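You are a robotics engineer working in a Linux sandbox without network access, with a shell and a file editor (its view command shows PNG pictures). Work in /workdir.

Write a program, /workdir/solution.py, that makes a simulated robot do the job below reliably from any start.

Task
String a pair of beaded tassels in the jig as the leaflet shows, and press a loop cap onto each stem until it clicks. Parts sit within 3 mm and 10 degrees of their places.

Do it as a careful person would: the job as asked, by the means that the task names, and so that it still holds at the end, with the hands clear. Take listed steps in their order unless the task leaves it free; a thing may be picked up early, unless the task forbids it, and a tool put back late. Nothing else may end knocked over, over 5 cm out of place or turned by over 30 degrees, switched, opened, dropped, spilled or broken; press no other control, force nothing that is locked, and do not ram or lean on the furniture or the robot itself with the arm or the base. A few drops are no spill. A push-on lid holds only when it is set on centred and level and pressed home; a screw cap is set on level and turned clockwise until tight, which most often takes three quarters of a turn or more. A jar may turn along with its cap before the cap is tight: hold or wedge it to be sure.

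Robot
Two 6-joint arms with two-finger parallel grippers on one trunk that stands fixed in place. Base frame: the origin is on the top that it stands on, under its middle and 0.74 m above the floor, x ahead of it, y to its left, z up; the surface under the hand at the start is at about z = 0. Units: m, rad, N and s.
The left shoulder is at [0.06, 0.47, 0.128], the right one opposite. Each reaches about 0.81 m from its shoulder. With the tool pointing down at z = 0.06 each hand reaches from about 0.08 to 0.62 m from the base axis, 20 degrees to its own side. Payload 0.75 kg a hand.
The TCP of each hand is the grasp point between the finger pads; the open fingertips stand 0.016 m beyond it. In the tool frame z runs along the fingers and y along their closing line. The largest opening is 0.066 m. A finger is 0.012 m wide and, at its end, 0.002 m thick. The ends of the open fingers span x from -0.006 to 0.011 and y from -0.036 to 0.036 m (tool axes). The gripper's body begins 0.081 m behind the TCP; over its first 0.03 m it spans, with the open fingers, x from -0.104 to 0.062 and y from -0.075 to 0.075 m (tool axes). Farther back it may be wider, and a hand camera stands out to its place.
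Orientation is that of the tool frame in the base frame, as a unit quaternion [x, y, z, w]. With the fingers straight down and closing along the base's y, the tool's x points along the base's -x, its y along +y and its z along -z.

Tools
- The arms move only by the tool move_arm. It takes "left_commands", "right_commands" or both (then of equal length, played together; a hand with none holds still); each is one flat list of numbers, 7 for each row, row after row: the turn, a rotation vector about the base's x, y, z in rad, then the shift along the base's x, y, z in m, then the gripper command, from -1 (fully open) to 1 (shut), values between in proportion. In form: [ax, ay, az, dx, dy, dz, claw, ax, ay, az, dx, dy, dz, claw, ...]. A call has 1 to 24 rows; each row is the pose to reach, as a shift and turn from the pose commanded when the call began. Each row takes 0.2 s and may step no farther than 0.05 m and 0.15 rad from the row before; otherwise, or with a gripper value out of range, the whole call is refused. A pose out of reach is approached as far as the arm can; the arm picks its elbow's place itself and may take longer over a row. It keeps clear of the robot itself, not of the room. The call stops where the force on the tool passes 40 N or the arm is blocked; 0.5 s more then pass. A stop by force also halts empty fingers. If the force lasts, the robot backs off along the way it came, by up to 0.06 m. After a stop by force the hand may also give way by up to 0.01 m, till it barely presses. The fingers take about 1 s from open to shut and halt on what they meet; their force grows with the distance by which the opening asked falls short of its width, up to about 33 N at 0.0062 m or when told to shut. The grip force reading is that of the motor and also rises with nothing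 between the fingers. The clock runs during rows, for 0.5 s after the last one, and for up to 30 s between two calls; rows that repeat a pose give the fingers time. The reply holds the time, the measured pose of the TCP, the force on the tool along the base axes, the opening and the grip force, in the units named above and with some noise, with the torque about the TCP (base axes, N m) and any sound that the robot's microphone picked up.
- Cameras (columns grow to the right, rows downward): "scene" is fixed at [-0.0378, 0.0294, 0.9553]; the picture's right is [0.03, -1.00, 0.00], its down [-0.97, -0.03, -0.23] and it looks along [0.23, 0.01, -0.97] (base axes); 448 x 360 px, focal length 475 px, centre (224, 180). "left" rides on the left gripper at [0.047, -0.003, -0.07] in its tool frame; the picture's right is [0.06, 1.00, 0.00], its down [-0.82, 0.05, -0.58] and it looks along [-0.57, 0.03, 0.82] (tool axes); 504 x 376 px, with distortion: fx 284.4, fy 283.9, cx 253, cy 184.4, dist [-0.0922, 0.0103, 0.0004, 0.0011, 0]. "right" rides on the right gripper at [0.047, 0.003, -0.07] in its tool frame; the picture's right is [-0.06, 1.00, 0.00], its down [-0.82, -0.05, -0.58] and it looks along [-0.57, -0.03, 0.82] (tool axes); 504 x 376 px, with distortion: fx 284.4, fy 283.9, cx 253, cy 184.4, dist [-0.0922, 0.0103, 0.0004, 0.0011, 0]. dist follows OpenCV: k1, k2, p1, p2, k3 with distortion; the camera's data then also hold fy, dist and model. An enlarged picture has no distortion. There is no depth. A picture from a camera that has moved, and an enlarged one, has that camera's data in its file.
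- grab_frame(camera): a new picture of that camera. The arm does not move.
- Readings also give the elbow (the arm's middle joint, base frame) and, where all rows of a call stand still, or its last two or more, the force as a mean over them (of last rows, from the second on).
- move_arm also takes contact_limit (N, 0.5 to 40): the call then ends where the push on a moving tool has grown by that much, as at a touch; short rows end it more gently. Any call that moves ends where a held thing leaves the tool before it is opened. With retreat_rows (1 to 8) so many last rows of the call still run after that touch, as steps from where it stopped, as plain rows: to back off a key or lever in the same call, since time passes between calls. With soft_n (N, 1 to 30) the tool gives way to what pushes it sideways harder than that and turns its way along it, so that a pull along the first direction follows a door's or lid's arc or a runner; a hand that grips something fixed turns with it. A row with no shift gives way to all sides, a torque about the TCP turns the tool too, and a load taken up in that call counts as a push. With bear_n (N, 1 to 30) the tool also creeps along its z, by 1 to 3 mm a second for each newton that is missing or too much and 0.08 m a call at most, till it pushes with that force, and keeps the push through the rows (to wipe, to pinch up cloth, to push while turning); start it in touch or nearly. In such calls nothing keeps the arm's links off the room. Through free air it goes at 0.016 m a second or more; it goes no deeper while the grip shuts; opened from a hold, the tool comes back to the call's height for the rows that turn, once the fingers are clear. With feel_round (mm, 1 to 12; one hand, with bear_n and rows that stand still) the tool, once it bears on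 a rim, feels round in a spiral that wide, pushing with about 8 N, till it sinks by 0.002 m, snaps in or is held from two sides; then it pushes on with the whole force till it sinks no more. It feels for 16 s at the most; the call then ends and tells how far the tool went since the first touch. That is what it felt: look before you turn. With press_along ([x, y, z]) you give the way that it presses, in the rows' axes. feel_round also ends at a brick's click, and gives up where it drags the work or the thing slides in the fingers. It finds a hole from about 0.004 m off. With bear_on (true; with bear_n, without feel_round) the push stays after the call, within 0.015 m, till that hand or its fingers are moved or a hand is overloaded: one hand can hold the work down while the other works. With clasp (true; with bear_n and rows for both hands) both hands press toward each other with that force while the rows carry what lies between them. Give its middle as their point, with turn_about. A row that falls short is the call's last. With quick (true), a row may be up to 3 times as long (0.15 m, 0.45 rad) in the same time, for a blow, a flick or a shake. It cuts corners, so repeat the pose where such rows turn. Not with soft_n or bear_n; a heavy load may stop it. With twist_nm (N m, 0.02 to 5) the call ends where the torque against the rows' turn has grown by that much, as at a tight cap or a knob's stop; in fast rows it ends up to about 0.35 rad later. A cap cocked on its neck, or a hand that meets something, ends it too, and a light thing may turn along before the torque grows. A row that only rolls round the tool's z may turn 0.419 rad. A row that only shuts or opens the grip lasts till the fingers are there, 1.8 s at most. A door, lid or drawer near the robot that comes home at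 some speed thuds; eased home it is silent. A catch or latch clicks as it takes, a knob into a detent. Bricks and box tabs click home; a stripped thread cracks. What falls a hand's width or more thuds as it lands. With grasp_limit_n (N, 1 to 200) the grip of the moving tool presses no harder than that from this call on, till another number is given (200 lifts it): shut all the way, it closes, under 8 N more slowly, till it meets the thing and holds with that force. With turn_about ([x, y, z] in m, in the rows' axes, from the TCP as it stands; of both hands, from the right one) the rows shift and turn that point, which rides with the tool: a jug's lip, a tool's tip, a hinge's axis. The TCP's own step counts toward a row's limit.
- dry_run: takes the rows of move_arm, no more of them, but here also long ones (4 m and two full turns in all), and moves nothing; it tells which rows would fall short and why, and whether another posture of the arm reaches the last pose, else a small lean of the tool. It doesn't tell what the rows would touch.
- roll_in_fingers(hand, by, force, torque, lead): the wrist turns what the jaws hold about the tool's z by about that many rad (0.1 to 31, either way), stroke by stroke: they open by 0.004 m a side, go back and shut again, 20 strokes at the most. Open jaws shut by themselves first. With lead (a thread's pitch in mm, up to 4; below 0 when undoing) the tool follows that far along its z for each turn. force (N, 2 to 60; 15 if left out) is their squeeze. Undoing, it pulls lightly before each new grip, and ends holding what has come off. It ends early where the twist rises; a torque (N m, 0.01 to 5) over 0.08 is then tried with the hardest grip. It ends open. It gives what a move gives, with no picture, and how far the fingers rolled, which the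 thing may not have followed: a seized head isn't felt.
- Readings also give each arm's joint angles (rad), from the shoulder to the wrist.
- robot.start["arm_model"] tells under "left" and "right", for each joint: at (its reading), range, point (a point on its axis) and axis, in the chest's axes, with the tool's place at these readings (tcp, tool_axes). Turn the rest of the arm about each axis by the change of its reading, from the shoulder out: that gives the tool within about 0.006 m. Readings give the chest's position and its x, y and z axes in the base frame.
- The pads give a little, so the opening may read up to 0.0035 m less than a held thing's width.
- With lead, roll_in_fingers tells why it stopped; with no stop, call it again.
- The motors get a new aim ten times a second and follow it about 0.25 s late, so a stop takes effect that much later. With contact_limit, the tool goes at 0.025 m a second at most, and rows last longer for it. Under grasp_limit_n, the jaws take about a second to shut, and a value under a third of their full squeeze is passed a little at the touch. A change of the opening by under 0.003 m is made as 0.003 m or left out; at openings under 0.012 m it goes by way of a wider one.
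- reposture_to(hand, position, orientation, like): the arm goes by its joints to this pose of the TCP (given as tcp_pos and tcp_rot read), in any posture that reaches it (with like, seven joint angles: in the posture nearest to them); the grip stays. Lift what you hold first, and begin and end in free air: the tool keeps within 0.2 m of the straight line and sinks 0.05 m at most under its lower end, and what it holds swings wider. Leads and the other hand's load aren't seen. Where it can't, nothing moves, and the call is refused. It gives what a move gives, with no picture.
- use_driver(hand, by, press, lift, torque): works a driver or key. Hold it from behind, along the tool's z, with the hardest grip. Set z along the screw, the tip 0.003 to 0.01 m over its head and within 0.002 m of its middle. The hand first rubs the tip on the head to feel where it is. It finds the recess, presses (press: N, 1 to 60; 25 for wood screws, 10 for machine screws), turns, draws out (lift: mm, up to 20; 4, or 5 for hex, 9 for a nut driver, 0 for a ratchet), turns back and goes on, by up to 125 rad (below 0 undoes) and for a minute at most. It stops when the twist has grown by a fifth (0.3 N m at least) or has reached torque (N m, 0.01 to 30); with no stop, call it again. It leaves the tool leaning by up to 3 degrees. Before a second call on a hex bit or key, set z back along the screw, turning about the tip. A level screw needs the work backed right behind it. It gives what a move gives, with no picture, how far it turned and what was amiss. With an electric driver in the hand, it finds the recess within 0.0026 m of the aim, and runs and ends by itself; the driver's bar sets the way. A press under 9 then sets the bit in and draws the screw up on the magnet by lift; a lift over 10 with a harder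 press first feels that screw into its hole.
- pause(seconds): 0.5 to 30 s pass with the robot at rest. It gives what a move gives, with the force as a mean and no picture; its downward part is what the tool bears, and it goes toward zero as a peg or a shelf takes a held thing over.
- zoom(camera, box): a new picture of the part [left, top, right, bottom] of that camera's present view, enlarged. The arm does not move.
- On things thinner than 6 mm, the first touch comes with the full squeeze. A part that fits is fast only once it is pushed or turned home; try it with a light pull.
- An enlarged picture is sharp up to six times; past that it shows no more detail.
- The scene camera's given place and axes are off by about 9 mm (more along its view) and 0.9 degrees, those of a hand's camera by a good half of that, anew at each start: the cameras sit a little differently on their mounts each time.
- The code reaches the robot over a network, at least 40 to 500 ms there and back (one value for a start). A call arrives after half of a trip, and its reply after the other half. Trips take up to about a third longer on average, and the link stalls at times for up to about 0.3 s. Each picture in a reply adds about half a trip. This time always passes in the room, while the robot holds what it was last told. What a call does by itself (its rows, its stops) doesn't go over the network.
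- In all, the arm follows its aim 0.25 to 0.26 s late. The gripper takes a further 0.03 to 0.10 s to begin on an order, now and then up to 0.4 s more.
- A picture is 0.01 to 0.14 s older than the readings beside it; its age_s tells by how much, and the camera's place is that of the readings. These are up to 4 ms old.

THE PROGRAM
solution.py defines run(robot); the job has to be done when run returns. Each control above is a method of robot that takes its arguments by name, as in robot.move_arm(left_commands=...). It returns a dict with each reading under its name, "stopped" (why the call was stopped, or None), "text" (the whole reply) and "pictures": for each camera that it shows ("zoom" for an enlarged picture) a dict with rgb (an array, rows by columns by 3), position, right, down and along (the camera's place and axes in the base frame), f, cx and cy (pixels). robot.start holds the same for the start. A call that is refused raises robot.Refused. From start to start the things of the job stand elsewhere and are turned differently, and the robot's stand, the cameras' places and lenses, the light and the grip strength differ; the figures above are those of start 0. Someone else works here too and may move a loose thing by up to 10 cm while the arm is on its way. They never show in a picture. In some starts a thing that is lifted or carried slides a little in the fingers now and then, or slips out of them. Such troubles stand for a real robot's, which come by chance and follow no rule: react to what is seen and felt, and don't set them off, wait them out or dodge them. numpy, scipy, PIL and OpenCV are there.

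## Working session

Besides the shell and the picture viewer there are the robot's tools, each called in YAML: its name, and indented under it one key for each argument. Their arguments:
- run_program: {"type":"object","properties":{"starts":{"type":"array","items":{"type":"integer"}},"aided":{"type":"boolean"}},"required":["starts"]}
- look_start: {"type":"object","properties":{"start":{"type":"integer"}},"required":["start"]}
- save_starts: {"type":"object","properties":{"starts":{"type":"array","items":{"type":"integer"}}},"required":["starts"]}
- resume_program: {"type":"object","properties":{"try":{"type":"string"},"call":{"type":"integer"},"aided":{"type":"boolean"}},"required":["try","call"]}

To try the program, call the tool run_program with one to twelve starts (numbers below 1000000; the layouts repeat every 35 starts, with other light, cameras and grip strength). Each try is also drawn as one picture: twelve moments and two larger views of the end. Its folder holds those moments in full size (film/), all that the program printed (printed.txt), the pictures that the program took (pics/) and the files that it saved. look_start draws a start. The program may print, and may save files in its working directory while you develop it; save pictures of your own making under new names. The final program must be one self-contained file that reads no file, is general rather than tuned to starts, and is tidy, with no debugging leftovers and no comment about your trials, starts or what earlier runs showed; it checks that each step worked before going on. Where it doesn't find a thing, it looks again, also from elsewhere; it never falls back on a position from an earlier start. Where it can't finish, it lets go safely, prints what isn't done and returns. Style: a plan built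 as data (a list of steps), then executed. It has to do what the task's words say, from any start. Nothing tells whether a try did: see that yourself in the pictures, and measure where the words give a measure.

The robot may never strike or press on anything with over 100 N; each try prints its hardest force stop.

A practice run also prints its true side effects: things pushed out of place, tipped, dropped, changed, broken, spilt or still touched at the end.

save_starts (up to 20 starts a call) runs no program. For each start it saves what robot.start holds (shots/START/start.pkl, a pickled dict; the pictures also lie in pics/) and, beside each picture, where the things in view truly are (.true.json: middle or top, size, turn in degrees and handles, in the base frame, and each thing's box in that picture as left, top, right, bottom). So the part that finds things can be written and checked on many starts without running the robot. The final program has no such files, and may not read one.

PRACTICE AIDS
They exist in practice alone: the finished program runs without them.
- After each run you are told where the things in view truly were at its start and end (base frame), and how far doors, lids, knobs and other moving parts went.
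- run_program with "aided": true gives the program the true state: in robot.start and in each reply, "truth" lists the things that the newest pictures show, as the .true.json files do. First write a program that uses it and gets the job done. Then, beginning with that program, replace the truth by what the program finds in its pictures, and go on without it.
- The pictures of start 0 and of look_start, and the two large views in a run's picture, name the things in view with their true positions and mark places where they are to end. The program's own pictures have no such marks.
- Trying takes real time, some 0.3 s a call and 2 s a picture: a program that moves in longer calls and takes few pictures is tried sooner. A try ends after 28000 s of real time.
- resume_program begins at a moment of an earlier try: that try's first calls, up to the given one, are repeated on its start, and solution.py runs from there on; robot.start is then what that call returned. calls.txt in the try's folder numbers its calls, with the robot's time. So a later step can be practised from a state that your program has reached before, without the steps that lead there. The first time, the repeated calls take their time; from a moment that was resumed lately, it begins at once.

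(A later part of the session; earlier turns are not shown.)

```bash
cd /workdir && cat src/i_cap.py src/j_job.py src/c_things.py devlog.py full.py res.py
```

```text
# ---------------------------------------------------------------- the loop caps

# Where the middle of a cap's top lies when the fingertips, shut on its loop, bear on it.
TIP_SPOT = np.array([4, 0, 15.7]) * MM
LOOP_JAWS, LOOP_TOLERANCE = 18 * MM, 4 * DEG
PRESS_FORCES = (8, 14, 19, 23, 26)


def loop_error(room, cap):
    """By how much a cap has to turn for its loop to run along the jig."""
    loop, wanted = cap.axes[:, 0], room.lengthwise()
    return (np.arctan2(np.cross(loop, wanted)[2], loop @ wanted) + np.pi / 2) % np.pi - np.pi / 2


def on_loop(cap, yaw, pitch):
    """The tool's pose with the fingertips on a cap's top."""
    axes = tool_axes(yaw, pitch)
    return Pose(cap.position + UP * KINDS["loop cap"].foot - axes @ TIP_SPOT, axes)


def choose_stroke(room, stem, cap, active):
    """An arm, a yaw to take the loop at, a yaw to turn it to, and a pitch; the turn is as complete as can be."""
    error, options = loop_error(room, cap), []
    first = np.arctan2(cap.axes[1, 0], cap.axes[0, 0])
    start, extra, share, pitch = grid([first, first + np.pi], [0, -np.pi * np.sign(error)], [1, 0.5], np.arange(-30, 31, 10) * DEG).T
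    end = start + (error + extra) * share
    for arm in room.arms:
        stations = [shifted(on_loop(cap, start, pitch), UP * APPROACH)]
        stations += [on_loop(cap, yaw, pitch) for yaw in np.linspace(start, end, 6)]
        costs = pose_costs(room.obstacles(arm, [stem]), stations, LOOP_JAWS, 2 * MM)
        costs += (pitch / (12 * DEG)) ** 2 + np.abs(end - start) + 30 * (share < 1) + 3 * (arm is not active)
        options.append((costs.min(), arm, *np.c_[start, end, pitch][costs.argmin()]))
    cost, *stroke = min(options, key=lambda option: option[0])
    if not np.isfinite(cost):
        raise Trouble("there is no way to the loop")
    return stroke


def press(room, arm, stem, goal):
    """Bears down on a cap ever harder till it clicks, and eases off."""
    for force in PRESS_FORCES:
        if room.has_clicked(stem) or arm.push(goal, TIP_SPOT, -UP * force)["stopped"]:
            break
        DEV('down', arm, goal, TIP_SPOT)  # dev
    arm.glide(goal, 0.3)


def fasten(room, stem, kind):
    """Takes a cap by its loop, turns the loop along the jig and presses the cap home."""
    for _ in range(4):
        if stem.strung[-1] is not kind:
            string(room, stem, kind)
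        arm = next((arm for arm in room.arms if not is_parked(arm)), stem.arm)
        cap = find_topmost(room, arm, stem)
        if cap is None:
            if not room.has_clicked(stem):
                stem.strung.pop()
                room.stale = True
            raise Trouble("the loop cap does not show on its stem")
        if room.has_clicked(stem) and abs(loop_error(room, cap)) < LOOP_TOLERANCE:
            return
        arm, start, end, pitch = choose_stroke(room, stem, cap, arm)
        arm.jaws = LOOP_JAWS
        travel(room, arm, shifted(on_loop(cap, start, pitch), UP * APPROACH))
        cap = find_upright(arm, LOOPED_CAP, cap.position, 4 * MM) or cap
        descend(arm, shifted(on_loop(cap, start, pitch), UP * 2.5 * MM), UP * APPROACH)
        arm.set_jaws(0, grasp_limit_n=GRIP_FORCE)
        DEV('shut', arm)  # dev
        if arm.opening < 4 * MM:
            yaws = np.linspace(start, end, 2 + int(abs(end - start) / 0.15))
            arm.follow(list(arm.kinematics.posture(*on_loop(cap, yaws, pitch + 0 * yaws))), 0.5)
            DEV('hover', arm, on_loop(cap, end, pitch), TIP_SPOT)  # dev
            if not room.has_clicked(stem):
                press(room, arm, stem, on_loop(cap, end, pitch))
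        withdraw(arm, stem, LOOP_JAWS)
    raise Trouble("the loop does not run along the jig" if room.has_clicked(stem) else "the loop cap did not click")


# ---------------------------------------------------------------- the job

Step = namedtuple("Step", "action kind stem words")
STRINGING = ["tassel", "bell cap", "silk ball", "stone spacer", "drum bead", "stone spacer", "pearl"]
# Each step of the leaflet is done on both stems before the next; the arm that ends one begins the next.
PLAN = [Step(string, KINDS[name], stem, f"set the {name} in place")
        for n, name in enumerate(STRINGING) for stem in ((1, 0) if n % 2 else (0, 1))]
PLAN += [Step(action, KINDS["loop cap"], stem, words) for stem in (1, 0)
         for action, words in ((string, "set the loop cap on"), (fasten, "turn the loop and press the cap home"))]


def get_bearings(arms):
    """Surveys the table, calibrates the arms on what they saw, and maps the room."""
    models, views = [arm.kinematics for arm in arms], []
    for variant in range(len(SURVEY_VARIANTS)):
        try:
            views += survey(arms, variant)
            features, agreeing = calibrate(models, views)
            DEV('cal', agreeing)  # dev
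            if min(agreeing) < 100:
                raise Trouble("too little shows in several pictures at once")
            motion = level(models, views)
            return Room(arms, views, features @ turn(motion[:3]).T + motion[3:])
        except Trouble as trouble:
            print(f"Looking again: {trouble}.")
    raise Trouble("the table could not be made out")


def recover(room, stem, kind):
    """Frees the hands after a mishap; tells whether the part has got to its place all the same."""
    placed = False
    for arm in room.arms:
        if is_parked(arm):
            continue
        arm.set_jaws(arm.jaws)
        at_stem = norm((arm.pose().position - stem.tip)[:2]) < 25 * MM
        rise = stem.tip[2] + (30 * MM if at_stem else 0) - arm.pose().position[2]
        if is_holding(arm):
            arm.lift(max(rise, APPROACH), 0.3)
            put_down(room, arm, arm.pose().position)
            continue
        lost, arm.load = arm.load is not None, None
        arm.set_jaws(max(arm.opening, 18 * MM, (kind.width + 10 * MM) * at_stem))
        arm.lift(max(rise, APPROACH))
        placed = lost and at_stem and confirm(room, arm, stem, kind, SEEN)
        room.stale |= lost and not placed
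    return placed


def carry_out(room, step):
    """Does a step, with some more tries after mishaps; tells whether it is done."""
    stem = room.stems[step.stem]
    for _ in range(5):
        try:
            step.action(room, stem, step.kind)
            return True
        except Trouble as trouble:
            print(f"Trouble on the {stem.arm.hand} stem: {trouble}.")
            DEV('TROUBLE', trouble)  # dev
        for _ in range(3):
            with contextlib.suppress(Trouble):
                if recover(room, stem, step.kind):
                    return True
                break
    return False


def execute(room, plan):
    """Does the steps in their order, leaving a stem alone once one of its steps has failed; gives those not done."""
    undone = []
    for step in plan:
        DEV('STEP', room, step)  # dev
        if any(failed.stem == step.stem for failed in undone) or not carry_out(room, step):
            undone.append(step)
    for arm in room.arms:
        with contextlib.suppress(Trouble):
            park(room, arm)
    return undone


def run(robot):
    try:
        room = get_bearings([Arm(robot, hand) for hand in HANDS])
    except Trouble as trouble:
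        print(f"Nothing is done: {trouble}.")
        return
    undone = execute(room, PLAN)
    for step in undone:
        print(f"Not done on the {HANDS[step.stem]} stem: {step.words}.")
    if not undone:
        print("Both tassels are strung and both caps have clicked.")


# ---------------------------------------------------------------- the things

def bore(z, depth=1.2):
    """The rims of the countersunk hole in a top face."""
    return [circle(3.1, z, 0, 0.15), circle(1.9, z - depth, -15, 0.6)]


def bead(profile, edges):
    """A shape with two like ends, from its upper half."""
    return Shape([revolved(profile + [(r, -z) for r, z in profile])], edges + [upturned(e) for e in edges])


def wire(edges, thickness):
    """Both sides of a wire that runs along some edges."""
    return [edges + np.eye(11)[10] * side * thickness / 2 * MM for side in (-1, 1)]


def standing(ring, z):
    """A flat ring set up in the plane of x and z, without the part that is sunk in its holder."""
    ring = ring[:, [0, 2, 1, 3, 5, 4, 6, 8, 7, 9, 10]]
    return ring[ring[:, 2] > 0.8 * ring[:, 2].min()] + np.eye(11)[2] * z


def rod(length):
    """The end of a stem, with its origin at the tip, which counts more than its sides."""
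    end = revolved(arc(1.2, 1.2, -90, 90, -1.2))
    return Shape([np.vstack([end, end - UP * length]), end, end], spacing=0.4 * MM)


def block(size, edges=()):
    """A box with its origin in the middle of its top."""
    corners = np.array([(1, 1, 0), (-1, 1, 0), (-1, -1, 0), (1, -1, 0)]) * size / 2
    rim = [[*(a + (b - a) * share), *unit(b - a), *UP, 0, 0]
           for a, b in zip(corners, np.roll(corners, 1, 0)) for share in np.linspace(0.05, 0.95, 25)]
    return Shape([np.vstack([corners, corners - UP * size[2]])], [np.array(rim), *edges], 8 * MM)


BOARD_SIZE, PIN_PITCH, PIN_TOP = np.array([164, 164, 8]) * MM, 56 * MM, 15 * MM
JIG_SIZE, SOCKET_OFFSET = np.array([170, 70, 40]) * MM, 50 * MM
LEAFLET_SIZE = np.array([0.3, 0.42, 0.31])
TASSEL_LENGTH, SOCKET_DEPTH, CAP_DEPTH, LOOP_HEIGHT = 164 * MM, 26 * MM, 7.4 * MM, 11.4 * MM

BOARD = block(BOARD_SIZE)
JIG = block(JIG_SIZE, [circle(radius, 1.5, 0, 0, 24, x) for radius in (14.4, 17.2) for x in (-50, 50)])
SOCKET = Shape([], [circle(radius, 1.5, 0, 0, 48) for radius in (14.4, 17.2)])
TASSEL = Shape([revolved([(13, -31), (11.5, 10)]), revolved([(8.8, 17), (11.3, 24.4), (10, 31.2)]),
                revolved([(1.2, 43), (1.2, 132.2), (0.6, 133)])], [circle(10, 31.2, 20, 0)], 2 * MM)
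BELL = Shape([revolved([(12.8, -7.3), (12.6, -3.8), (12.1, -0.9), (11.3, 1.6), (10.1, 3.8), (8.6, 5.7), (6, 7.8)])],
             [*bore(7.8, 1.5), upturned(circle(12.8, 5.7, 45, 0.72, 32)), upturned(circle(1.9, -6, 0, 0.7))])
BALL = bead(arc(13, 12.2, 0, 70), bore(11.3))
SPACER = bead([(9.6, 0), (8.9, 3.9), (3.1, 4.6)], bore(4.6) + [circle(8.9, 3.9, 50, -0.3, 32)])
DRUM = bead([(10.2, 6), (7, 11)], bore(11) + [circle(7, 11, 25, -0.1, 24), *wire(circle(10, 6, 80, 0.1, 24), 1)])
PEARL = bead(arc(8.5, 8.5, 0, 55.5), bore(7) + [circle(4.8, 7, 15, 0.1)])
CAP = Shape([revolved([(6.1, -7), (6.4, -6.5), (6.4, 3.8), (4, 7)])],
            [circle(4, 7, 20, 0.1), upturned(circle(6.2, 7, 45, 0.72, 24)), upturned(circle(2.5, 7, 0, 0.2))])
LOOPED_CAP = Shape(CAP.bodies, [CAP.edges, *wire(standing(circle(4.1, count=24), LOOP_HEIGHT), 1.8)])

# width: across the jaws; hold: how far up its axis it is gripped; foot: how far its lower face lies under
# its origin; rise: how much it adds to the string; span: how far it reaches from its origin.
Kind = namedtuple("Kind", "name colour shape width hold foot rise span two_ended")
KINDS = {name: Kind(name, colour, shape, *np.multiply(sizes, MM), two_ended)
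         for name, colour, shape, sizes, two_ended in [
             ("tassel", "pink", TASSEL, (2.4, 87, 31, 62.2, 133), False),
             ("bell cap", "brass", BELL, (25, -3, 8, 15.8, 15), False),
             ("silk ball", "pink", BALL, (26, 0, 11.3, 22.6, 13), True),
             ("stone spacer", "plain", SPACER, (18.5, 0, 4.5, 9, 10), True),
             ("drum bead", "green", DRUM, (20.5, 0, 11, 22, 13), True),
             ("pearl", "plain", PEARL, (17, 0, 7, 14, 9), True),
             ("loop cap", "brass", CAP, (12.8, 0, 7, 0, 17), False),
             ("spare bead", "other", BALL, (26, 0, 11.5, 23, 13), True)]}


def tints(rgb):
    """Lightness, red over green and green over blue, as logarithms."""
    r, g, b = np.moveaxis(np.log(rgb + np.float32(4)), -1, 0)
    return np.stack([(r + g + b) / 3 - np.log(124), r - g, g - b], -1)


def colour_masks(tint):
    red, yellow = tint[..., 1], tint[..., 2]
    masks = {"pink": (red > 0.5) & (yellow < -0.1), "green": (red < -0.25) & (yellow > 0),
             "brass": (np.abs(red - 0.2) < 0.25) & (yellow > 0.5)}
    masks["other"] = (np.hypot(red, yellow) > 0.55) & ~np.any(list(masks.values()), 0)
    return masks


def table_colour(colours):
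    tint = norm(tints(colours)[:, 1:])
    return np.median(colours[tint <= np.percentile(tint, 40)], axis=0) + 1


def colour_at(view, grey, centre, radius):
    """The name of the colour that prevails round a point, given how the camera sees grey."""
    spots = centre + radius * grid(*[np.linspace(-0.5, 0.5, 12)] * 2) @ view.axes.T[:2]
    masks = colour_masks(tints(sample(view.rgb, view.pixels(spots[None]))[0] * (120 / grey)))
    shares = {"plain": 0.3, **{colour: mask.mean() for colour, mask in masks.items()}}
    return max(shares, key=shares.get)
"""development only: prints and pictures"""
import sys,numpy as np,cv2,time,pickle
import sol; from sol import *
from viz import draw
np.set_printoptions(precision=1,suppress=True,linewidth=200)
ST={'n':0,'robot':None,'off':np.zeros(3),'t0':time.time()}
def out(*a):
    r=ST['robot']
    if 'f' not in ST: ST['f']=open('dev.txt','w')
    print(f'[{r.n} {r.clock:.0f}s {time.time()-ST["t0"]:.0f}r]',*a,file=ST['f'],flush=True)
def save(tag,im):
    ST['n']+=1; cv2.putText(im,f"{ST['n']} {tag}",(3,14),0,.45,(0,255,255),1,cv2.LINE_AA); cv2.imwrite(f"d{ST['n']:03d}_{tag.split()[0]}.jpg",im)
def near_truth(p,r=.03):
    T=ST['robot'].last.get('truth',[]); return [(t['name'].split()[-2][:5],*[int(round(v)) for v in (np.array(t['centre'])+ST['off']-p)*1e3],t['tilt']) for t in T if norm((np.array(t['centre'])+ST['off']-p)[:2])<r and 'jig' not in t['name']]
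def name_of(sh): return next((k.name for k in KINDS.values() if k.shape is sh),'loop cap' if sh is LOOPED_CAP else 'socket' if sh is SOCKET else 'rod')
def DEV(tag,*a):
    r=ST['robot']
    if tag in('examine','held','target'):
        sh,f,view,g=a[:4]; nm=name_of(sh)
        c=f.position+(f.axes[:,2]*.04 if sh is TASSEL and tag=='examine' else 0); rad=(.1 if tag=='examine' else .04) if sh is TASSEL else sh.extent+5*MM
        save(f'{tag} {nm} {f.score:.2f}',draw(sh,f,patch(view,c,rad),220))
        tilt=f'pitch {np.arctan2(f.axes[0,2],-f.axes[2,2])/DEG:.0f} roll {np.arcsin(f.axes[1,2])/DEG:.0f}' if tag=='held' else f'tilt {angle_between(f.axes[:,2],UP)/DEG:.0f}'
        out(tag,nm,f'#{ST["n"]} {f.score:.2f} at',f.position*1e3,'moved',(f.position-g.position)*1e3,f'turned {angle_between(f.axes[:,2],g.axes[:,2])/DEG:.0f}' if tag=='held' else '',tilt,*([near_truth(f.position,.012),{k.name[:5]:round(x.evidence) for k,x in a[4].fits.items()},len(a[4].views)] if tag=='examine' else []),f'loop {np.arctan2(f.axes[1,0],f.axes[0,0])/DEG%180:.0f}' if sh is LOOPED_CAP and tag=='target' else '',*a[5:])
        with open('views.pkl','ab') as fh:
            v=copy.copy(view); v.rgb=cv2.imencode('.png',view.rgb)[1]; pickle.dump((ST['n'],tag,nm,tuple(f),v,tuple(g),r.last.get('truth',[]),ST['off']),fh)
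    elif tag=='stock':
        room=a[0]; j=[t for t in r.start.get('truth',[]) if 'jig' in t['name']]
        if j: ST['off']=(room.jig.position-j[0]['centre'])*[1,1,0]
        out(tag,'jig',room.jig.position*1e3,f'yaw {np.arctan2(room.jig.axes[1,0],room.jig.axes[0,0])/DEG%180:.0f} off',ST['off']*1e3,' '.join(f'{p.kind.name[:5]}({p.pose.position[0]*1e3:.0f},{p.pose.position[1]*1e3:.0f}){p.surety:.1f}' for p in room.parts))
    elif tag=='pick':
        p,b=a; out(tag,p.kind.name,p.pose.position*1e3,f'known {p.known}',b.arm.hand,f'direct {b.direct} cost {b.cost:.1f}')
    elif tag=='grasp':
        arm,g=a; out(tag,'miss',arm.miss(g.tool,PAD_SPOTS[1])*1e3,f'cost {g.cost:.1f} jaws {g.jaws*1e3:.0f} tilt {angle_between(g.tool.axes[:,2],-UP)/DEG:.0f} pitch {np.arctan2(g.held.axes[0,2],-g.held.axes[2,2])/DEG:.0f} spot',g.held.position*1e3)
    elif tag=='shut':
        arm,=a; out(tag,f'opening {arm.opening*1e3:.1f} force',r.last[arm.hand+'_finger_force'],r.last['stopped'] or '')
    elif tag in('hover','down'):
        arm,g,e=a; out(tag,'miss',arm.miss(g,e)*1e3,'F',r.last[arm.hand+'_contact_force'],f'op {arm.opening*1e3:.1f}',r.last['stopped'] or '',r.last.get('heard',''))
    elif tag=='done':
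        arm,stem=a; out(tag,near_truth(stem.socket*[1,1,0])[-3:])
    elif tag=='STEP':
        room,step=a; i=next(i for i,x in enumerate(PLAN) if x is step); out(tag,i,step.words,step.stem); dump(room,f'state{i}.pkl')
    else: out(tag,*a)
    ST['troubles']=ST.get('troubles',0)+(tag=='TROUBLE')
    if ST['troubles']>ST.get('allowed',3) or time.time()-ST['t0']>ST.get('limit',2200): out('GUARD'); raise Guard()
class Guard(Exception): pass
def named(): return {'robot':ST['robot'],**KINDS}
def dump(room,f):
    N={id(v):k for k,v in named().items()}
    class P(pickle.Pickler):
        def persistent_id(s,o): return N.get(id(o))
    room.overview.layers=None; P(open(f,'wb')).dump((room,ST['off'],ST['robot'].n))
def restore(f):
    class U(pickle.Unpickler):
        def persistent_load(s,k): return named()[k]
    room,ST['off'],n=U(open(f,'rb')).load(); ST['robot'].n=n; ST['robot'].last=ST['robot'].start; return room
sol.DEV=DEV
from load import load
S=load(); import devlog,time
def main(robot):
    devlog.ST.update(robot=robot,n=0,t0=time.time(),troubles=0); devlog.ST.pop('f',None)
    try: S.run(robot)
    except devlog.Guard: print('GUARD')
from load import load
S=load(); import devlog,glob
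def main(robot):
    run,i,j=open('/workdir/tmp/resume.txt').read().split(); devlog.ST['robot']=robot
    room=devlog.restore(glob.glob(f'/workdir/runs/{run}*')[0]+f'/state{i}.pkl')
    try: print(S.execute(room,S.PLAN[int(i):int(j)]))
    except devlog.Guard: print('GUARD')
```

```bash
cd /workdir && cat src/c_cal.py src/c_fit.py
```

```text
# ---------------------------------------------------------------- calibration

def picture_features(view):
    grey = cv2.cvtColor(view.rgb, cv2.COLOR_RGB2GRAY)
    sift = cv2.SIFT_create(700, contrastThreshold=0.015, enable_precise_upscale=True)
    keys, codes = sift.detectAndCompute(grey, view.free(5 * MM))
    if len(keys) < 2:
        return np.zeros((0, 2)), np.zeros((0, 128), np.float32)
    return np.array([key.pt for key in keys]), np.sqrt(codes / codes.sum(1, keepdims=True))


def matched_features(views):
    """Rows of: first view, its feature, second view, its feature. Also each view's features."""
    features = [picture_features(view) for view in views]
    matches = []
    for i, j in itertools.combinations(range(len(views)), 2):
        likeness = features[i][1] @ features[j][1].T
        if min(likeness.shape) < 2:
            continue
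        best, top = likeness.argmax(1), np.partition(likeness, -2, axis=1)
        mutual = likeness.argmax(0)[best] == np.arange(len(best))
        matches += [(i, k, j, best[k])
                    for k in np.flatnonzero(mutual & (1 - top[:, -1] < 0.6 * (1 - top[:, -2])))]
    return np.array(matches), [spots for spots, _ in features]


def feature_tracks(matches, spots):
    """Joins matches into tracks; gives the track, the view and the pixel of each sighting."""
    group = {}
    for i, a, j, b in matches:
        joined = group.get((i, a), {(i, a)}) | group.get((j, b), {(j, b)})
        if len({view for view, _ in joined}) == len(joined):
            group.update(dict.fromkeys(joined, joined))
    tracks = {id(members): members for members in group.values()}.values()
    rows = np.array([(n, i, *spots[i][k]) for n, track in enumerate(tracks) for i, k in track])
    return rows[:, 0].astype(int), rows[:, 1].astype(int), rows[:, 2:]


def sum_by(index, values, count):
    total = np.zeros((count,) + values.shape[1:])
    np.add.at(total, index, values)
    return total


def find_fingertips(views):
    """Rows of a view, a fingertip in the tool's axes and its pixel, from views of one camera."""
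    grey = np.percentile([view.rgb.mean(2) for view in views], 85, axis=0).astype(np.float32)
    view, found = views[0], []
    for side in (-1, 1):
        tip = finger_points(FINGER[0], side, view.opening)
        left, top = np.round(view.pixels(view.tcp + view.tool @ tip)).astype(int) - 45
        around = grey[top:top + 90, left:left + 90]
        rows, columns = np.nonzero(around < np.percentile(around, [2, 90]).mean())
        corner = np.argmin(rows + 0.6 * side * columns)
        guess = np.float32([[[left + columns[corner], top + rows[corner]]]])
        found.append((view, tip, cv2.cornerSubPix(grey, guess, (7, 7), (-1, -1), (3, 30, 0.01))[0, 0]))
    return found


def adjust(arms, views, track, seen_in, pixel, tolerance, fingertips):
    """One step of bundle adjustment over the errors of both arms.

    Returns the points and the misfit of each sighting in pixels, both before the step."""
    count, size = track.max() + 1, len(ERROR_SPREAD)
    members = [np.flatnonzero(seen_in == i) for i in range(len(views))]
    rays, origins = np.zeros((len(track), 3)), np.zeros((len(track), 3))
    for view, rows in zip(views, members):
        rays[rows], origins[rows] = view.rays(pixel[rows]), view.position
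    off = np.eye(3) - rays[:, :, None] * rays[:, None, :]
    points = np.linalg.solve(sum_by(track, off, count) + 1e-9 * np.eye(3),
                             sum_by(track, off @ origins[..., None], count))[..., 0]
    misfit, by_point = np.zeros((len(track), 2)), np.zeros((len(track), 2, 3))
    by_error = np.zeros((len(track), 2, 2 * size))
    for view, rows in zip(views, members):
        seen = points[track[rows]]
        ahead = (view.depth(seen) > 0.1) & (view.depth(seen) < 1.0)
        misfit[rows] = np.where(ahead[:, None], view.pixels(seen) - pixel[rows], 1e3)
        by_point[rows] = view.shift_rates(seen) * ahead[:, None, None]
        twists = view.kinematics.camera_twists(view.q)
        motion = np.cross(twists[:, :3], (seen - view.position)[:, None]) + twists[:, 3:]
        first = arms.index(view.kinematics) * size
        by_error[rows, :, first:first + size] = -by_point[rows] @ motion.transpose(0, 2, 1)
    worst = np.zeros(count)
    np.maximum.at(worst, track, norm(misfit))
    weight = (1 / (1 + (worst[track] / tolerance) ** 2) / max(0.5, tolerance / 2))[:, None, None]
    by_point, by_error = by_point * weight, by_error * weight
    weighted, transposed = misfit[..., None] * weight, by_point.transpose(0, 2, 1)
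    loose = np.linalg.inv(sum_by(track, transposed @ by_point, count) + np.eye(3))
    by_error -= by_point @ (loose @ sum_by(track, transposed @ by_error, count))[track]
    rows, values = [by_error.reshape(-1, 2 * size)], [weighted.ravel()]
    for n, arm in enumerate(arms):
        block = np.eye(2 * size)[n * size:(n + 1) * size]
        rows.append(block / ERROR_SPREAD[:, None])
        values.append(arm.errors / ERROR_SPREAD)
    for view, in_tool, found in fingertips:
        tip = (view.tcp + view.tool @ in_tool)[None]
        twists = view.kinematics.camera_twists(view.q)[12:18]
        motion = np.cross(twists[:, :3], tip - view.position) + twists[:, 3:]
        first = arms.index(view.kinematics) * size + 12
        rows.append(np.zeros((2, 2 * size)))
        rows[-1][:, first:first + 6] = -3 * view.shift_rates(tip)[0] @ motion.T
        values.append(3 * (view.pixels(tip)[0] - found))
    rows, values = np.vstack(rows), np.concatenate(values)
    step = np.linalg.solve(rows.T @ rows, -rows.T @ values)
    for n, arm in enumerate(arms):
        arm.errors += step[n * size:(n + 1) * size]
    for view in views:
        view.place()
    return points, norm(misfit)


def calibrate(arms, views):
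    """Finds the errors of the arms' readings from features that several views share.

    Returns the features' places and how many sightings of each arm agree with the result."""
    fingertips = [tip for arm in arms for tip in find_fingertips([v for v in views if v.kinematics is arm])]
    matches, spots = matched_features(views)
    track, seen_in = np.repeat(np.arange(len(matches)), 2), matches[:, [0, 2]].ravel()
    pixel = np.array([spots[i][k] for i, k in matches.reshape(-1, 2)])
    for tolerance in (20, 12, 8, 5, 3, 2, 1.5, 1):
        _, misfit = adjust(arms, views, track, seen_in, pixel, tolerance, fingertips)
    track, seen_in, pixel = feature_tracks(matches[misfit.reshape(-1, 2).max(1) < 1.5], spots)
    for tolerance in (2, 1, 0.8, 0.8, 0.8):
        points, misfit = adjust(arms, views, track, seen_in, pixel, tolerance, fingertips)
    good = misfit < 1
    agreeing = [sum(good[seen_in == i].sum() for i, view in enumerate(views) if view.kinematics is arm)
                for arm in arms]
    return points[np.bincount(track, good) >= 3], agreeing


# ---------------------------------------------------------------- fitting shapes to pictures

Pose = namedtuple("Pose", "position axes")
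# score: the share of a shape's edges that were found; evidence: how many more than chance would give.
Fit = namedtuple("Fit", "position axes score evidence doubt")
CHANCE = 0.25


def circle(radius, z=0.0, lean=0.0, least=-2.0, count=16, x=0.0):
    """A rim, in mm, that shows where the camera's direction meets its leaning normal by least."""
    out = heading(np.arange(count) * 2 * np.pi / count)
    return np.c_[(out * radius + [x, 0, z]) * MM, np.cross(UP, out),
                 UP * np.cos(lean * DEG) + out * np.sin(lean * DEG), np.full(count, least), np.zeros(count)]


def upturned(edges):
    return edges * ([1, -1, -1] * 3 + [1, 1])


def revolved(profile):
    """Points of a convex body turned from a profile of radii and heights in mm."""
    return np.vstack([circle(radius, z, count=36)[:, :3] for radius, z in profile])


def arc(radius, height, first, last, middle=0.0):
    angles = np.linspace(first, last, 2 + int((last - first) / 11)) * DEG
    return list(zip(radius * np.cos(angles), middle + height * np.sin(angles)))


class Shape:
    """Convex bodies, which show by their outlines, and edges.

    An edge's row holds a point, the tangent, a normal, how much that must face the camera,
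    and the radius of the wire whose side it is."""

    def __init__(self, bodies, edges=(), spacing=1.2 * MM):
        self.bodies, self.edges, self.spacing = bodies, np.vstack([np.zeros((0, 11)), *edges]), spacing
        self.points = np.vstack([*bodies, self.edges[:, :3]])
        self.extent, self.radius = norm(self.points).max(), norm(self.points[:, :2]).max()

    def outline(self, pose, view):
        """Points on the edges that a view shows, and their normals in its picture."""
        edges = self.edges
        points = pose.position + edges[:, :3] @ pose.axes.T
        rays, tangents = unit(view.position - points), edges[:, 3:6] @ pose.axes.T
        points = points + unit(np.cross(tangents, rays)) * edges[:, 10:]
        shown = np.sum(rays * (edges[:, 6:9] @ pose.axes.T), 1) > edges[:, 9]
        points, tangents = [points[shown]], [tangents[shown]]
        for body in self.bodies:
            body = pose.position + body @ pose.axes.T
            hull = cv2.convexHull(view.pixels(body).astype(np.float32), returnPoints=False)[:, 0]
            loop = body[np.r_[hull, hull[0]]]
            steps = np.diff(loop, axis=0)
            way = np.r_[0, np.cumsum(norm(np.cross(steps, unit(loop[1:] - view.position))))]
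            marks = np.arange(self.spacing / 2, way[-1], self.spacing)
            points.append(np.stack([np.interp(marks, way, column) for column in loop.T], 1))
            tangents.append(steps[np.searchsorted(way, marks) - 1])
        points, tangents = np.vstack(points), np.vstack(tangents)
        flat = np.einsum("nij,nj->ni", view.shift_rates(points), tangents)
        return points, unit(flat[:, ::-1] * [1, -1])


def patch(view, point, radius, held=False):
    """The surroundings of a point as a view of their own, with a field of their edges.

    The field holds the cosine and sine of twice each edge's direction, times its strength."""
    own, along = copy.copy(view), unit(point - view.position)
    distance, right = norm(point - view.position), unit(np.cross(view.axes[:, 1], along))
    sharpness = view.f / view.depth(point)
    own.scale = min(1.6 * sharpness, 6 / MM, 200 / radius)
    size = 2 * int(radius * own.scale) + 1
    own.axes, own.f = np.c_[right, np.cross(along, right), along], own.scale * distance
    own.centre, own.point, own.held = np.full(2, size // 2, float), point, held
    warp = view.lens() @ view.axes.T @ own.axes @ np.linalg.inv(own.lens())
    flags = cv2.INTER_CUBIC | cv2.WARP_INVERSE_MAP
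    smooth = cv2.GaussianBlur(view.rgb, (0, 0), max(0.3, 0.4 * sharpness / own.scale))
    own.rgb = cv2.warpPerspective(smooth, warp, (size, size), flags=flags, borderMode=cv2.BORDER_REPLICATE)
    free = np.ones(view.rgb.shape[:2], np.uint8) if held else view.free(0.7 * MM)
    own.open = cv2.warpPerspective(free, warp, (size, size), flags=cv2.WARP_INVERSE_MAP)
    channels = np.float32([[0.33, 0.34, 0.33], [1, -1, 0], [0.5, 0.5, -1]])
    tones = cv2.GaussianBlur(cv2.transform(np.log(own.rgb + np.float32(25)), channels), (0, 0), 1.0)
    dx, dy = (cv2.Sobel(tones, cv2.CV_32F, *order, scale=1 / 8) for order in ((1, 0), (0, 1)))
    twice = np.dstack([(dx * dx - dy * dy).sum(2), 2 * (dx * dy).sum(2)])
    strength, angle = np.sqrt(norm(twice)), np.arctan2(twice[..., 1], twice[..., 0]) / 2
    here = np.indices((size, size))[::-1].transpose(1, 2, 0)
    step = np.dstack([np.cos(angle), np.sin(angle)])
    crest = (strength >= sample(strength, here + step)) & (strength >= sample(strength, here - step))
    weight = crest * own.open * strength ** 2 / (strength ** 2 + 0.014 ** 2) * np.abs(step).max(2)
    own.field = (unit(twice) * weight[..., None]).astype(np.float32)
    return own


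def nearest_edges(view, pixels, normals, width):
    """For each pixel: how far along its normal a like edge lies, and how surely there is one."""
    offsets = np.linspace(-2.5, 2.5, 2 * int(2.5 * width + 2) + 1) * width
    found = sample(view.field, pixels[:, None] + offsets[:, None] * normals[:, None])
    twice = np.c_[normals[:, 0] ** 2 - normals[:, 1] ** 2, 2 * normals[:, 0] * normals[:, 1]]
    likeness = np.maximum(np.einsum("nki,ni->nk", found, twice), 0) ** 3 / (np.sum(found ** 2, -1) + 1e-6)
    likeness *= np.exp(-0.5 * (offsets / width) ** 2) * (offsets[1] - offsets[0])
    total = likeness.sum(1)
    return likeness @ offsets / (total + 1e-6), np.minimum(total, 1)


def fit(shape, guess, patches, widths=(1.2, 0.8, 0.6, 0.4, 0.3, 0.25, 0.25), leeway=(4 * MM, 20 * DEG), pivot=0.0):
    """Draws a shape onto the edges in the patches, looking for them within each width (mm) in turn.

    leeway tells how far the guess may be off, in shift at the height of the pivot and in turn."""
    position, axes = guess[:2]
    spread = np.r_[np.broadcast_to(leeway[0], 3), np.broadcast_to(leeway[1], 3), [0.3 * MM] * 2 * len(patches)]
    slips = np.zeros((len(patches), 2))
    for width in widths:
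        strayed = np.r_[position - guess.position, turn_of(axes @ guess.axes.T), slips.ravel()]
        strayed[:3] += (axes[:, 2] - guess.axes[:, 2]) * pivot
        prior = np.eye(len(spread))
        prior[:3, 3:6] = np.cross(np.eye(3), axes[:, 2] * pivot).T
        rows, values, found, sought = [prior / spread[:, None]], [-strayed / spread], 0, 1e-6
        for n, view in enumerate(patches):
            points, normals = shape.outline(Pose(position, axes), view)
            pixels = view.pixels(points) + slips[n] * view.scale
            reach = max(width * MM * view.scale, 1.0)
            offsets, surety = nearest_edges(view, pixels, normals, reach)
            rates = np.einsum("ni,nij->nj", normals, view.shift_rates(points))
            row = np.zeros((len(points), len(spread)))
            row[:, :6] = np.c_[rates, np.cross(points - position, rates)]
            row[:, 6 + 2 * n:8 + 2 * n] = normals * view.scale
            weight = np.sqrt(surety) / reach
            rows.append(row * weight[:, None])
            values.append(1.2 * offsets * weight)
            found += surety.sum()
            sought += np.maximum(sample(view.open, pixels[None]), 0.3).sum()
        rows = np.vstack(rows)
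        doubt = np.linalg.inv(rows.T @ rows)
        step = doubt @ (rows.T @ np.concatenate(values))
        position, axes, slips = position + step[:3], turn(step[3:6]) @ axes, slips + step[6:].reshape(-1, 2)
    return Fit(position, axes, found / sought, found - CHANCE * sought, np.sqrt(np.diag(doubt)[:6]))


def search(shape, patches, orientations, leeway, keep=5, heights=0.0):
    """The likeliest poses near the point that the patches surround, each orientation raised by its height."""
    centres = patches[0].point + np.outer(np.broadcast_to(heights, len(orientations)), UP)
    shifts = grid(*[np.linspace(-reach, reach, 1 + 2 * min(10, int(reach / (0.6 * MM)))) for reach in leeway])
    scores = np.zeros((len(orientations), len(shifts)))
    for view in patches:
        shrink = min(1.0, 2.5 / MM / view.scale, 50 / (shape.extent * view.scale))
        field = cv2.resize(cv2.GaussianBlur(view.field, (0, 0), 1.2 / shrink), None, fx=shrink, fy=shrink)
        half = int(1.3 * shape.extent * view.scale * shrink) + 2
        field = cv2.copyMakeBorder(field, half, half, half, half, cv2.BORDER_CONSTANT)
        for row, centre, axes in zip(scores, centres, orientations):
            points, normals = shape.outline(Pose(centre, axes), view)
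            spots = np.clip(np.round((view.pixels(points) - view.pixels(centre)) * shrink), -half, half)
            template = np.zeros((2 * half + 1, 2 * half + 1, 2), np.float32)
            np.add.at(template, tuple((half + spots.astype(int)).T[::-1]),
                      np.c_[normals[:, 0] ** 2 - normals[:, 1] ** 2, 2 * normals[:, 0] * normals[:, 1]])
            places = ((view.pixels(centre + shifts) + 0.5) * shrink - 0.5)[None]
            matches = sample(cv2.matchTemplate(field, template, cv2.TM_CCORR), places)[0]
            row += matches / shrink / np.sqrt(len(points))
    poses = []
    for i in np.argsort(-scores.max(1)):
        if len(poses) < keep and all(orientations[i][:, 2] @ pose.axes[:, 2] < 0.95 for pose in poses):
            poses.append(Pose(centres[i] + shifts[scores[i].argmax()], orientations[i]))
    return poses


def best_fit(shape, guesses, patches, **options):
    return max((fit(shape, guess, patches, **options) for guess in guesses), key=lambda found: found.evidence)


def directions(count, lowest=-1.0):
    """Orientations whose z axes spread evenly from straight up down to a height of lowest."""
    z = np.linspace(1, lowest, count)
    return swing(UP, heading(np.arange(count) * 2.39996) * np.sqrt(1 - z ** 2)[:, None] + UP * z[:, None])
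```

```bash
cd /workdir && cat src/c_u_scene.py dev.py rec.py rep.py calls.py show.sh t_st.py ed.py
```

```text
# ---------------------------------------------------------------- the table from above

class Overview:
    """What several views agree on at one height, as a picture from above with the table made grey."""

    def __init__(self, views, z, pitch):
        self.z, self.pitch, self.corner = z, pitch, np.array([-0.08, -0.56])
        self.size = int(0.66 / pitch), int(1.12 / pitch)
        self.ground = self.points(np.indices(self.size).transpose(1, 2, 0))
        self.layers = np.full((len(views), *self.size, 3), 255, np.uint8)
        for layer, view in zip(self.layers, views):
            pixels = view.pixels(self.ground)
            shown = (sample(view.free(3 * MM), pixels) > 0) & (norm(self.ground - view.position) < 0.48)
            colours = sample(view.rgb, pixels)[shown].astype(np.float32)
            if len(colours) > 100:
                layer[shown] = np.minimum(colours * 120 / table_colour(colours[::7]), 254)
        self.tint = tints(median_shown(self.layers, 120))

    def points(self, cells):
        flat = self.corner + np.asarray(cells) * self.pitch
        return np.concatenate([flat, np.full_like(flat[..., :1], self.z)], -1)

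    def at(self, image, points):
        cells = np.round((points[..., :2] - self.corner) / self.pitch).astype(int)
        return image[tuple(np.moveaxis(np.clip(cells, 0, np.subtract(self.size, 1)), -1, 0))]

    def disc(self, radius):
        return cv2.getStructuringElement(cv2.MORPH_ELLIPSE, (2 * round(radius / self.pitch) + 1,) * 2)

    def peaks(self, image, least, apart):
        """Cells of the highest points, best first."""
        top, cells = (image >= cv2.dilate(image, self.disc(apart))) & (image > least), []
        for cell in np.argwhere(top)[np.argsort(-image[top])]:
            if all(norm(cell - other) * self.pitch > apart for other in cells):
                cells.append(cell)
        return cells

    def wooden_blocks(self, size, dark):
        """Rough poses of light or dark wooden rectangles, best first."""
        red, yellow = self.tint[..., 1], self.tint[..., 2]
        wood = ((red > 0.1) & (red < 0.5) & (yellow > 0.05) & (yellow < 0.5)).astype(np.float32)
        wood *= np.where((red > yellow) == dark, 1, 0.4).astype(np.float32)
        half = int(0.75 * size[0] / self.pitch)
        around = np.pad(np.indices((2 * half + 1,) * 2).transpose(1, 2, 0) - half, [(0, 0), (0, 0), (0, 1)])
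        angles, scores = np.arange(0, 180, 4) * DEG, []
        for angle in angles:
            beyond = (np.abs(around @ about(2, angle) * self.pitch) - size / 2)[..., :2].max(2)
            inside, border = beyond < 0, (beyond >= 0) & (beyond < 12 * MM)
            scores.append(cv2.filter2D(wood, -1, np.float32(inside / inside.sum() - 0.7 * border / border.sum())))
        best = np.argmax(scores, 0)
        return [Pose(self.points(cell) * [1, 1, 0] + UP * size[2], about(2, angles[best[tuple(cell)]]))
                for cell in self.peaks(np.max(scores, 0), 0.2, 0.05)]

    def glints(self):
        """How much, in most views, the grey round a cell changes in every direction, as on a small plain thing."""
        layers = []
        for rgb in self.layers:
            tint = cv2.GaussianBlur(tints(rgb), (0, 0), 0.8 * MM / self.pitch)
            shown = cv2.erode(np.float32(rgb[..., 0] < 255), self.disc(4 * MM))
            grey = cv2.erode(np.float32(norm(tint[..., 1:]) < 0.2), self.disc(1.5 * MM)) * shown
            dx, dy = (np.tanh(8 * slope * MM / self.pitch) * grey for slope in np.gradient(tint[..., 0]))
            xx, yy, xy = (cv2.GaussianBlur(a * b, (0, 0), 5 * MM / self.pitch) for a, b in ((dx, dx), (dy, dy), (dx, dy)))
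            least = np.sqrt(np.maximum((xx + yy) / 2 - np.hypot((xx - yy) / 2, xy), 0))
            layers.append(np.where(cv2.erode(shown, self.disc(4 * MM)) > 0, np.minimum(least * 500, 254), 255))
        return cv2.GaussianBlur(median_shown(np.uint8(layers)[..., None], 0)[..., 0] / np.float32(100), (0, 0), 1)


def median_shown(layers, otherwise):
    """The median of some pictures, in which 255 stands for not shown."""
    count = (layers[..., :1] < 255).sum(0)
    middle = np.take_along_axis(np.sort(layers, axis=0), count[None] // 2 % len(layers), 0)[0]
    return np.where(count > 0, middle, otherwise).astype(np.uint8)


def best_views(views, points, count):
    """The views that show the most of some points, the nearest first."""
    shares = [view.shows(points).mean() for view in views]
    ranked = sorted(zip(shares, views), key=lambda pair: norm(points.mean(0) - pair[1].position) - pair[0])
    return [view for share, view in ranked[:count] if share > 0.4]


def fit_block(shape, rough, views):
    near = best_views(views, rough.position + shape.edges[::5, :3] @ rough.axes.T, 6)
    if not near:
        return Fit(*rough, 0, 0, np.ones(6))
    patches = [patch(view, rough.position, 1.3 * shape.extent) for view in near]
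    guesses = search(shape, patches, about(2, np.arange(-6, 7, 2) * DEG) @ rough.axes, [0.014, 0.014, 0.012], 2)
    return best_fit(shape, guesses, patches, widths=(3, 2, 2, 1.5, 1, 1, 0.7, 0.5), leeway=(5 * MM, 3 * DEG))


def find_jig(views):
    fits = [fit_block(JIG, rough, views) for rough in Overview(views, JIG_SIZE[2], 3 * MM).wooden_blocks(JIG_SIZE, True)[:4]]
    fits = [found for found in fits if found.score > 0.3]
    if not fits:
        raise Trouble("the jig is not to be seen")
    return max(fits, key=lambda found: found.score)


def level(arms, views):
    """Turns and shifts each arm's frame till the table is at z = 0 and both agree on the jig."""
    boards = Overview(views, BOARD_SIZE[2], 3 * MM).wooden_blocks(BOARD_SIZE, False)[:2]
    jig, motions = find_jig(views), []
    for arm in arms:
        own = [view for view in views if view.kinematics is arm]
        board = min(boards, key=lambda pose: norm(pose.position - arm.shoulder), default=None)
        rows, values = [np.diag(np.repeat([1 / 0.02, 1 / 0.01], 3))], [np.zeros(6)]
        for shape, rough, top, weights in ((BOARD, board, BOARD_SIZE[2], UP), (JIG, jig, JIG_SIZE[2], np.ones(3))):
            found = rough and fit_block(shape, Pose(*rough[:2]), own)
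            for corner in shape.bodies[0][:4] if found and found.score > 0.3 else ():
                seen, wanted = found.position + found.axes @ corner, rough.position + rough.axes @ corner
                rows.append(np.c_[np.cross(np.eye(3), seen).T, np.eye(3)] * weights[:, None] / MM)
                values.append((np.r_[wanted[:2], top] - seen) * weights / MM)
        motion = np.linalg.lstsq(np.vstack(rows), np.concatenate(values), rcond=None)[0]
        arm.carry(turn(motion[:3]), motion[3:])
        motions.append(motion)
    for view in views:
        view.place()
    return np.mean(motions, 0)


Box = namedtuple("Box", "position axes half")


def box_distance(box, points):
    beyond = np.abs((points - box.position) @ box.axes) - box.half
    return norm(np.maximum(beyond, 0)) + np.minimum(beyond.max(-1), 0)


def solid(pose, size):
    return Box(pose.position - UP * size[2], pose.axes, size * [0.5, 0.5, 1])


def find_leaflet(features, overview):
    """The space of the leaflet and its stand: its plane from its features, its ends from its white foot."""
    points = features[features[:, 2] > 0.035]
    if len(points) < 12:
        raise Trouble("the leaflet is not to be seen")
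    trios = points[np.random.default_rng(0).integers(len(points), size=(3000, 3))]
    normals = unit(np.cross(trios[:, 1] - trios[:, 0], trios[:, 2] - trios[:, 0]))
    on = np.abs(np.einsum("nki,ni->nk", points - trios[:, :1], normals)) < 4 * MM
    points = points[on[np.argmax(on.sum(1) * (np.abs(np.abs(normals[:, 2]) - 0.5) < 0.2))]]
    normal = np.linalg.svd(points - points.mean(0))[2][2]
    normal *= np.sign(normal[2])
    along = unit(np.cross(UP, normal))
    axes = np.c_[normal, along, np.cross(normal, along)]
    foot = points.mean(0) - axes[:, 2] * points[:, 2].mean() / axes[2, 2]
    foot = foot + np.arange(-0.5, 0.5, 2 * MM)[:, None] * along
    light = overview.at(overview.tint[..., 0], foot[:, None] + np.arange(-16, 22, 2)[:, None] * MM * normal)
    white = np.clip(light[:, :10].max(1) - np.median(light[:, 12:], 1), 0, 0.3)
    middle = foot[ndimage.uniform_filter1d(white, round(LEAFLET_SIZE[1] / (2 * MM))).argmax()]
    return Box(middle + axes @ (LEAFLET_SIZE * [-0.5, 0, 0.5]), axes, LEAFLET_SIZE / 2 + [10 * MM, 8 * MM, 0])


def find_clutter(overview, blocks):
    """Distance from each cell to large things that are neither table nor one of the blocks."""
    odd = (norm(overview.tint[..., 1:]) > 0.3) | (overview.tint[..., 0] < -0.6)
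    for box in blocks:
        odd &= box_distance(box, overview.ground * [1, 1, 0]) > 12 * MM
    odd = cv2.morphologyEx(odd.astype(np.uint8), cv2.MORPH_CLOSE, overview.disc(3 * MM))
    odd = cv2.morphologyEx(odd, cv2.MORPH_OPEN, overview.disc(19 * MM))
    return cv2.distanceTransform(1 - odd, cv2.DIST_L2, 5) * overview.pitch
import numpy as np, pickle, os, time, sys
from kin import *
np.set_printoptions(precision=4,suppress=True,linewidth=200)
LOG=[]
def slim(r): return {k:v for k,v in r.items() if k not in('pictures','text')}
class Arm:
    def __init__(s,robot,hand):
        s.r=robot; s.h=hand; s.last=robot.start; s.K=Kin(robot.start,hand)
        s.cp=np.array(robot.start[hand+'_tcp_pos']); s.cR=Rot.from_quat(robot.start[hand+'_tcp_rot']).as_matrix(); s.g=-1
    @property
    def p(s): return np.array(s.last[s.h+'_tcp_pos'])
    @property
    def R(s): return Rot.from_quat(s.last[s.h+'_tcp_rot']).as_matrix()
    @property
    def q(s): return np.array(s.last[s.h+'_joint angles'])[J]
    def play(s,poses,g=None,**kw):
        g=s.g if g is None else g
        while poses:
            part,poses=poses[:24],poses[24:]
            rows=[[*rotvec(R@s.cR.T),*(p-s.cp),g] for p,R in part]
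            r=s.r.move_arm(**{s.h+'_commands':[float(v) for row in rows for v in row]},**kw)
            s.cp,s.cR=part[-1]; s.g=g; s.last=r
            LOG.append(('move',s.h,s.cp.copy(),s.cR.copy(),slim(r)))
            if r['stopped']: print('STOP',r['stopped']); break
        return r
    def move(s,p,R=None,g=None,hold=0,step=0.04,**kw):
        R=s.cR if R is None else R; p=np.array(p,float)
        d=p-s.cp; w=rotvec(R@s.cR.T)
        n=max(1,int(np.ceil(max(np.linalg.norm(d)/step,np.linalg.norm(w)/0.14))))
        P=[(s.cp+d*k/n,rot(w*k/n)@s.cR) for k in range(1,n+1)]
        return s.play(P+[P[-1]]*hold,g,**kw)
    def pic(s,box=None,tag=''):
        r=s.r.grab_frame(camera=s.h) if box is None else s.r.zoom(camera=s.h,box=[int(b) for b in box])
        P=r['pictures'][s.h if box is None else 'zoom']
        LOG.append(('pic',s.h,box,P,slim(s.last),tag,r.get('truth'))); return P
def down(yaw=0,pitch=0,roll=0):
    return (Rot.from_euler('z',yaw,degrees=True)*Rot.from_euler('y',pitch,degrees=True)*Rot.from_euler('x',roll,degrees=True)*Rot.from_quat([0,1,0,0])).as_matrix()
def save(robot): pickle.dump((slim(robot.start),LOG),open('log.pkl','wb'))
"""development only: records calls for replay"""
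import pickle,cv2,numpy as np,time
def pack(r):
    r=dict(r)
    if 'pictures' in r: r['pictures']={k:{**v,'rgb':cv2.imencode('.png',v['rgb'],[cv2.IMWRITE_PNG_COMPRESSION,1])[1]} for k,v in r['pictures'].items()}
    return r
def unpack(r):
    r=dict(r)
    if 'pictures' in r: r['pictures']={k:{**v,'rgb':cv2.imdecode(v['rgb'],1)} for k,v in r['pictures'].items()}
    return r
class Rec:
    def __init__(s,robot):
        s._r=robot; s.start=robot.start; s.Refused=robot.Refused; s.f=open('log.pkl','wb'); s.n=0; s.clock=0; s.truth={}; s.put(('start',{},pack(robot.start)))
    def put(s,x): pickle.dump(x,s.f); s.f.flush()
    def __getattr__(s,name):
        def call(**kw):
            try: r=getattr(s._r,name)(**kw)
            except s.Refused as e:
                s.put((name,kw,{'refused':str(e)})); raise
            s.n+=1; s.clock=r.get('clock',s.clock); s.last=r; s.put((name,kw,pack(r))); return r
        return call
def read(run):
    out=[]; f=open(run+'/log.pkl','rb')
    while True:
        try: out.append(pickle.load(f))
        except Exception: return out
class End(BaseException): pass
class Replay:
    class Refused(Exception): pass
    def __init__(s,run): s.L=read(run); s.start=unpack(s.L[0][2]); s.i=0; s.n=0; s.clock=0
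    def __getattr__(s,name):
        def call(**kw):
            s.i+=1
            if s.i>=len(s.L) or s.L[s.i][0]!=name: raise End(f'replay ends at {s.i}: {name}')
            r=s.L[s.i][2]
            if 'refused' in r: raise s.Refused(r['refused'])
            s.n+=1; s.clock=r.get('clock',s.clock); s.last=r; return unpack(r)
        return call
"""brief report of a run's dev log"""
import sys,glob,re
for d in sorted(glob.glob(f'/workdir/runs/{sys.argv[1]}*')):
    L=open(d+'/dev.txt').read().splitlines(); print('=====',d,L[-1][:22]); seg=[]; 
    idx=[i for i,l in enumerate(L) if '] STEP' in l]+[len(L)]
    for l in L[:idx[0]]: print(l[:400])
    for a,b in zip(idx,idx[1:]):
        s=L[a:b]; c=lambda t:sum(('] '+t) in l for l in s); t=[int(re.search(r'(\d+)r\]',l).group(1)) for l in (s[0],s[-1])]
        print(s[0][:60].ljust(60),f'{t[1]-t[0]}r ex{c("examine")} sh{c("shut")} tg{c("target")} hv{c("hover")}',*(['STOCK']*c('stock')+['PUT']*c('put down')+[l.split('] ',1)[1] for l in s if 'TROUBLE' in l or 'GUARD' in l]))
    print(open(d+'/printed.txt').read()[-600:])
import rec,sys,glob,numpy as np
L=rec.read(glob.glob('runs/'+sys.argv[1]+'*')[0])
for i in range(int(sys.argv[2]),int(sys.argv[3])+1):
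    n,k,r=L[i]
    if n!='move_arm': print(i,n); continue
    for h in('left','right'):
        if h+'_commands' in k: print(i,h,len(k[h+'_commands'])//7,r.get('clock'),r.get(h+'_tcp_pos'),'q',r.get(h+'_joint angles'),'F',r.get(h+'_contact_force'),r.get(h+'_opening'),r.get('stopped') or '',r.get('heard',''),r.get('refused',''),'|',r.get('text','').split('\n')[0][:200])
# show.sh RUNPREFIX [first last] : montage of the dev pictures
cd /workdir; d=$(ls -d runs/$1* | tail -1); python3 - $d ${2:-0} ${3:-999} <<'P'
import sys,glob; from mont import mont
F=[f for f in sorted(glob.glob(sys.argv[1]+'/d[0-9]*.jpg')) if int(sys.argv[2])<=int(f.split('/')[-1][1:4])<=int(sys.argv[3])]
mont(F,'tmp/m.png',min(7,len(F)))
P
from load import load
S=load(); from sol import *
import devlog,glob,types
def state(run,i):
    devlog.ST['robot']=types.SimpleNamespace(start={},n=0,clock=0); devlog.ST['f']=open('/dev/null','w')
    return devlog.restore(glob.glob(f'/workdir/runs/{run}*')[0]+f'/state{i}.pkl')
def sub(p,a,b):
    p='/workdir/src/'+p; s=open(p).read(); assert s.count(a)==1,(p,s.count(a),a); open(p,'w').write(s.replace(a,b))
def between(p,a,b,new):
    p='/workdir/src/'+p; s=open(p).read(); i=s.index(a); j=s.index(b,i+1) if b else len(s); open(p,'w').write(s[:i]+new+s[j:])
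```

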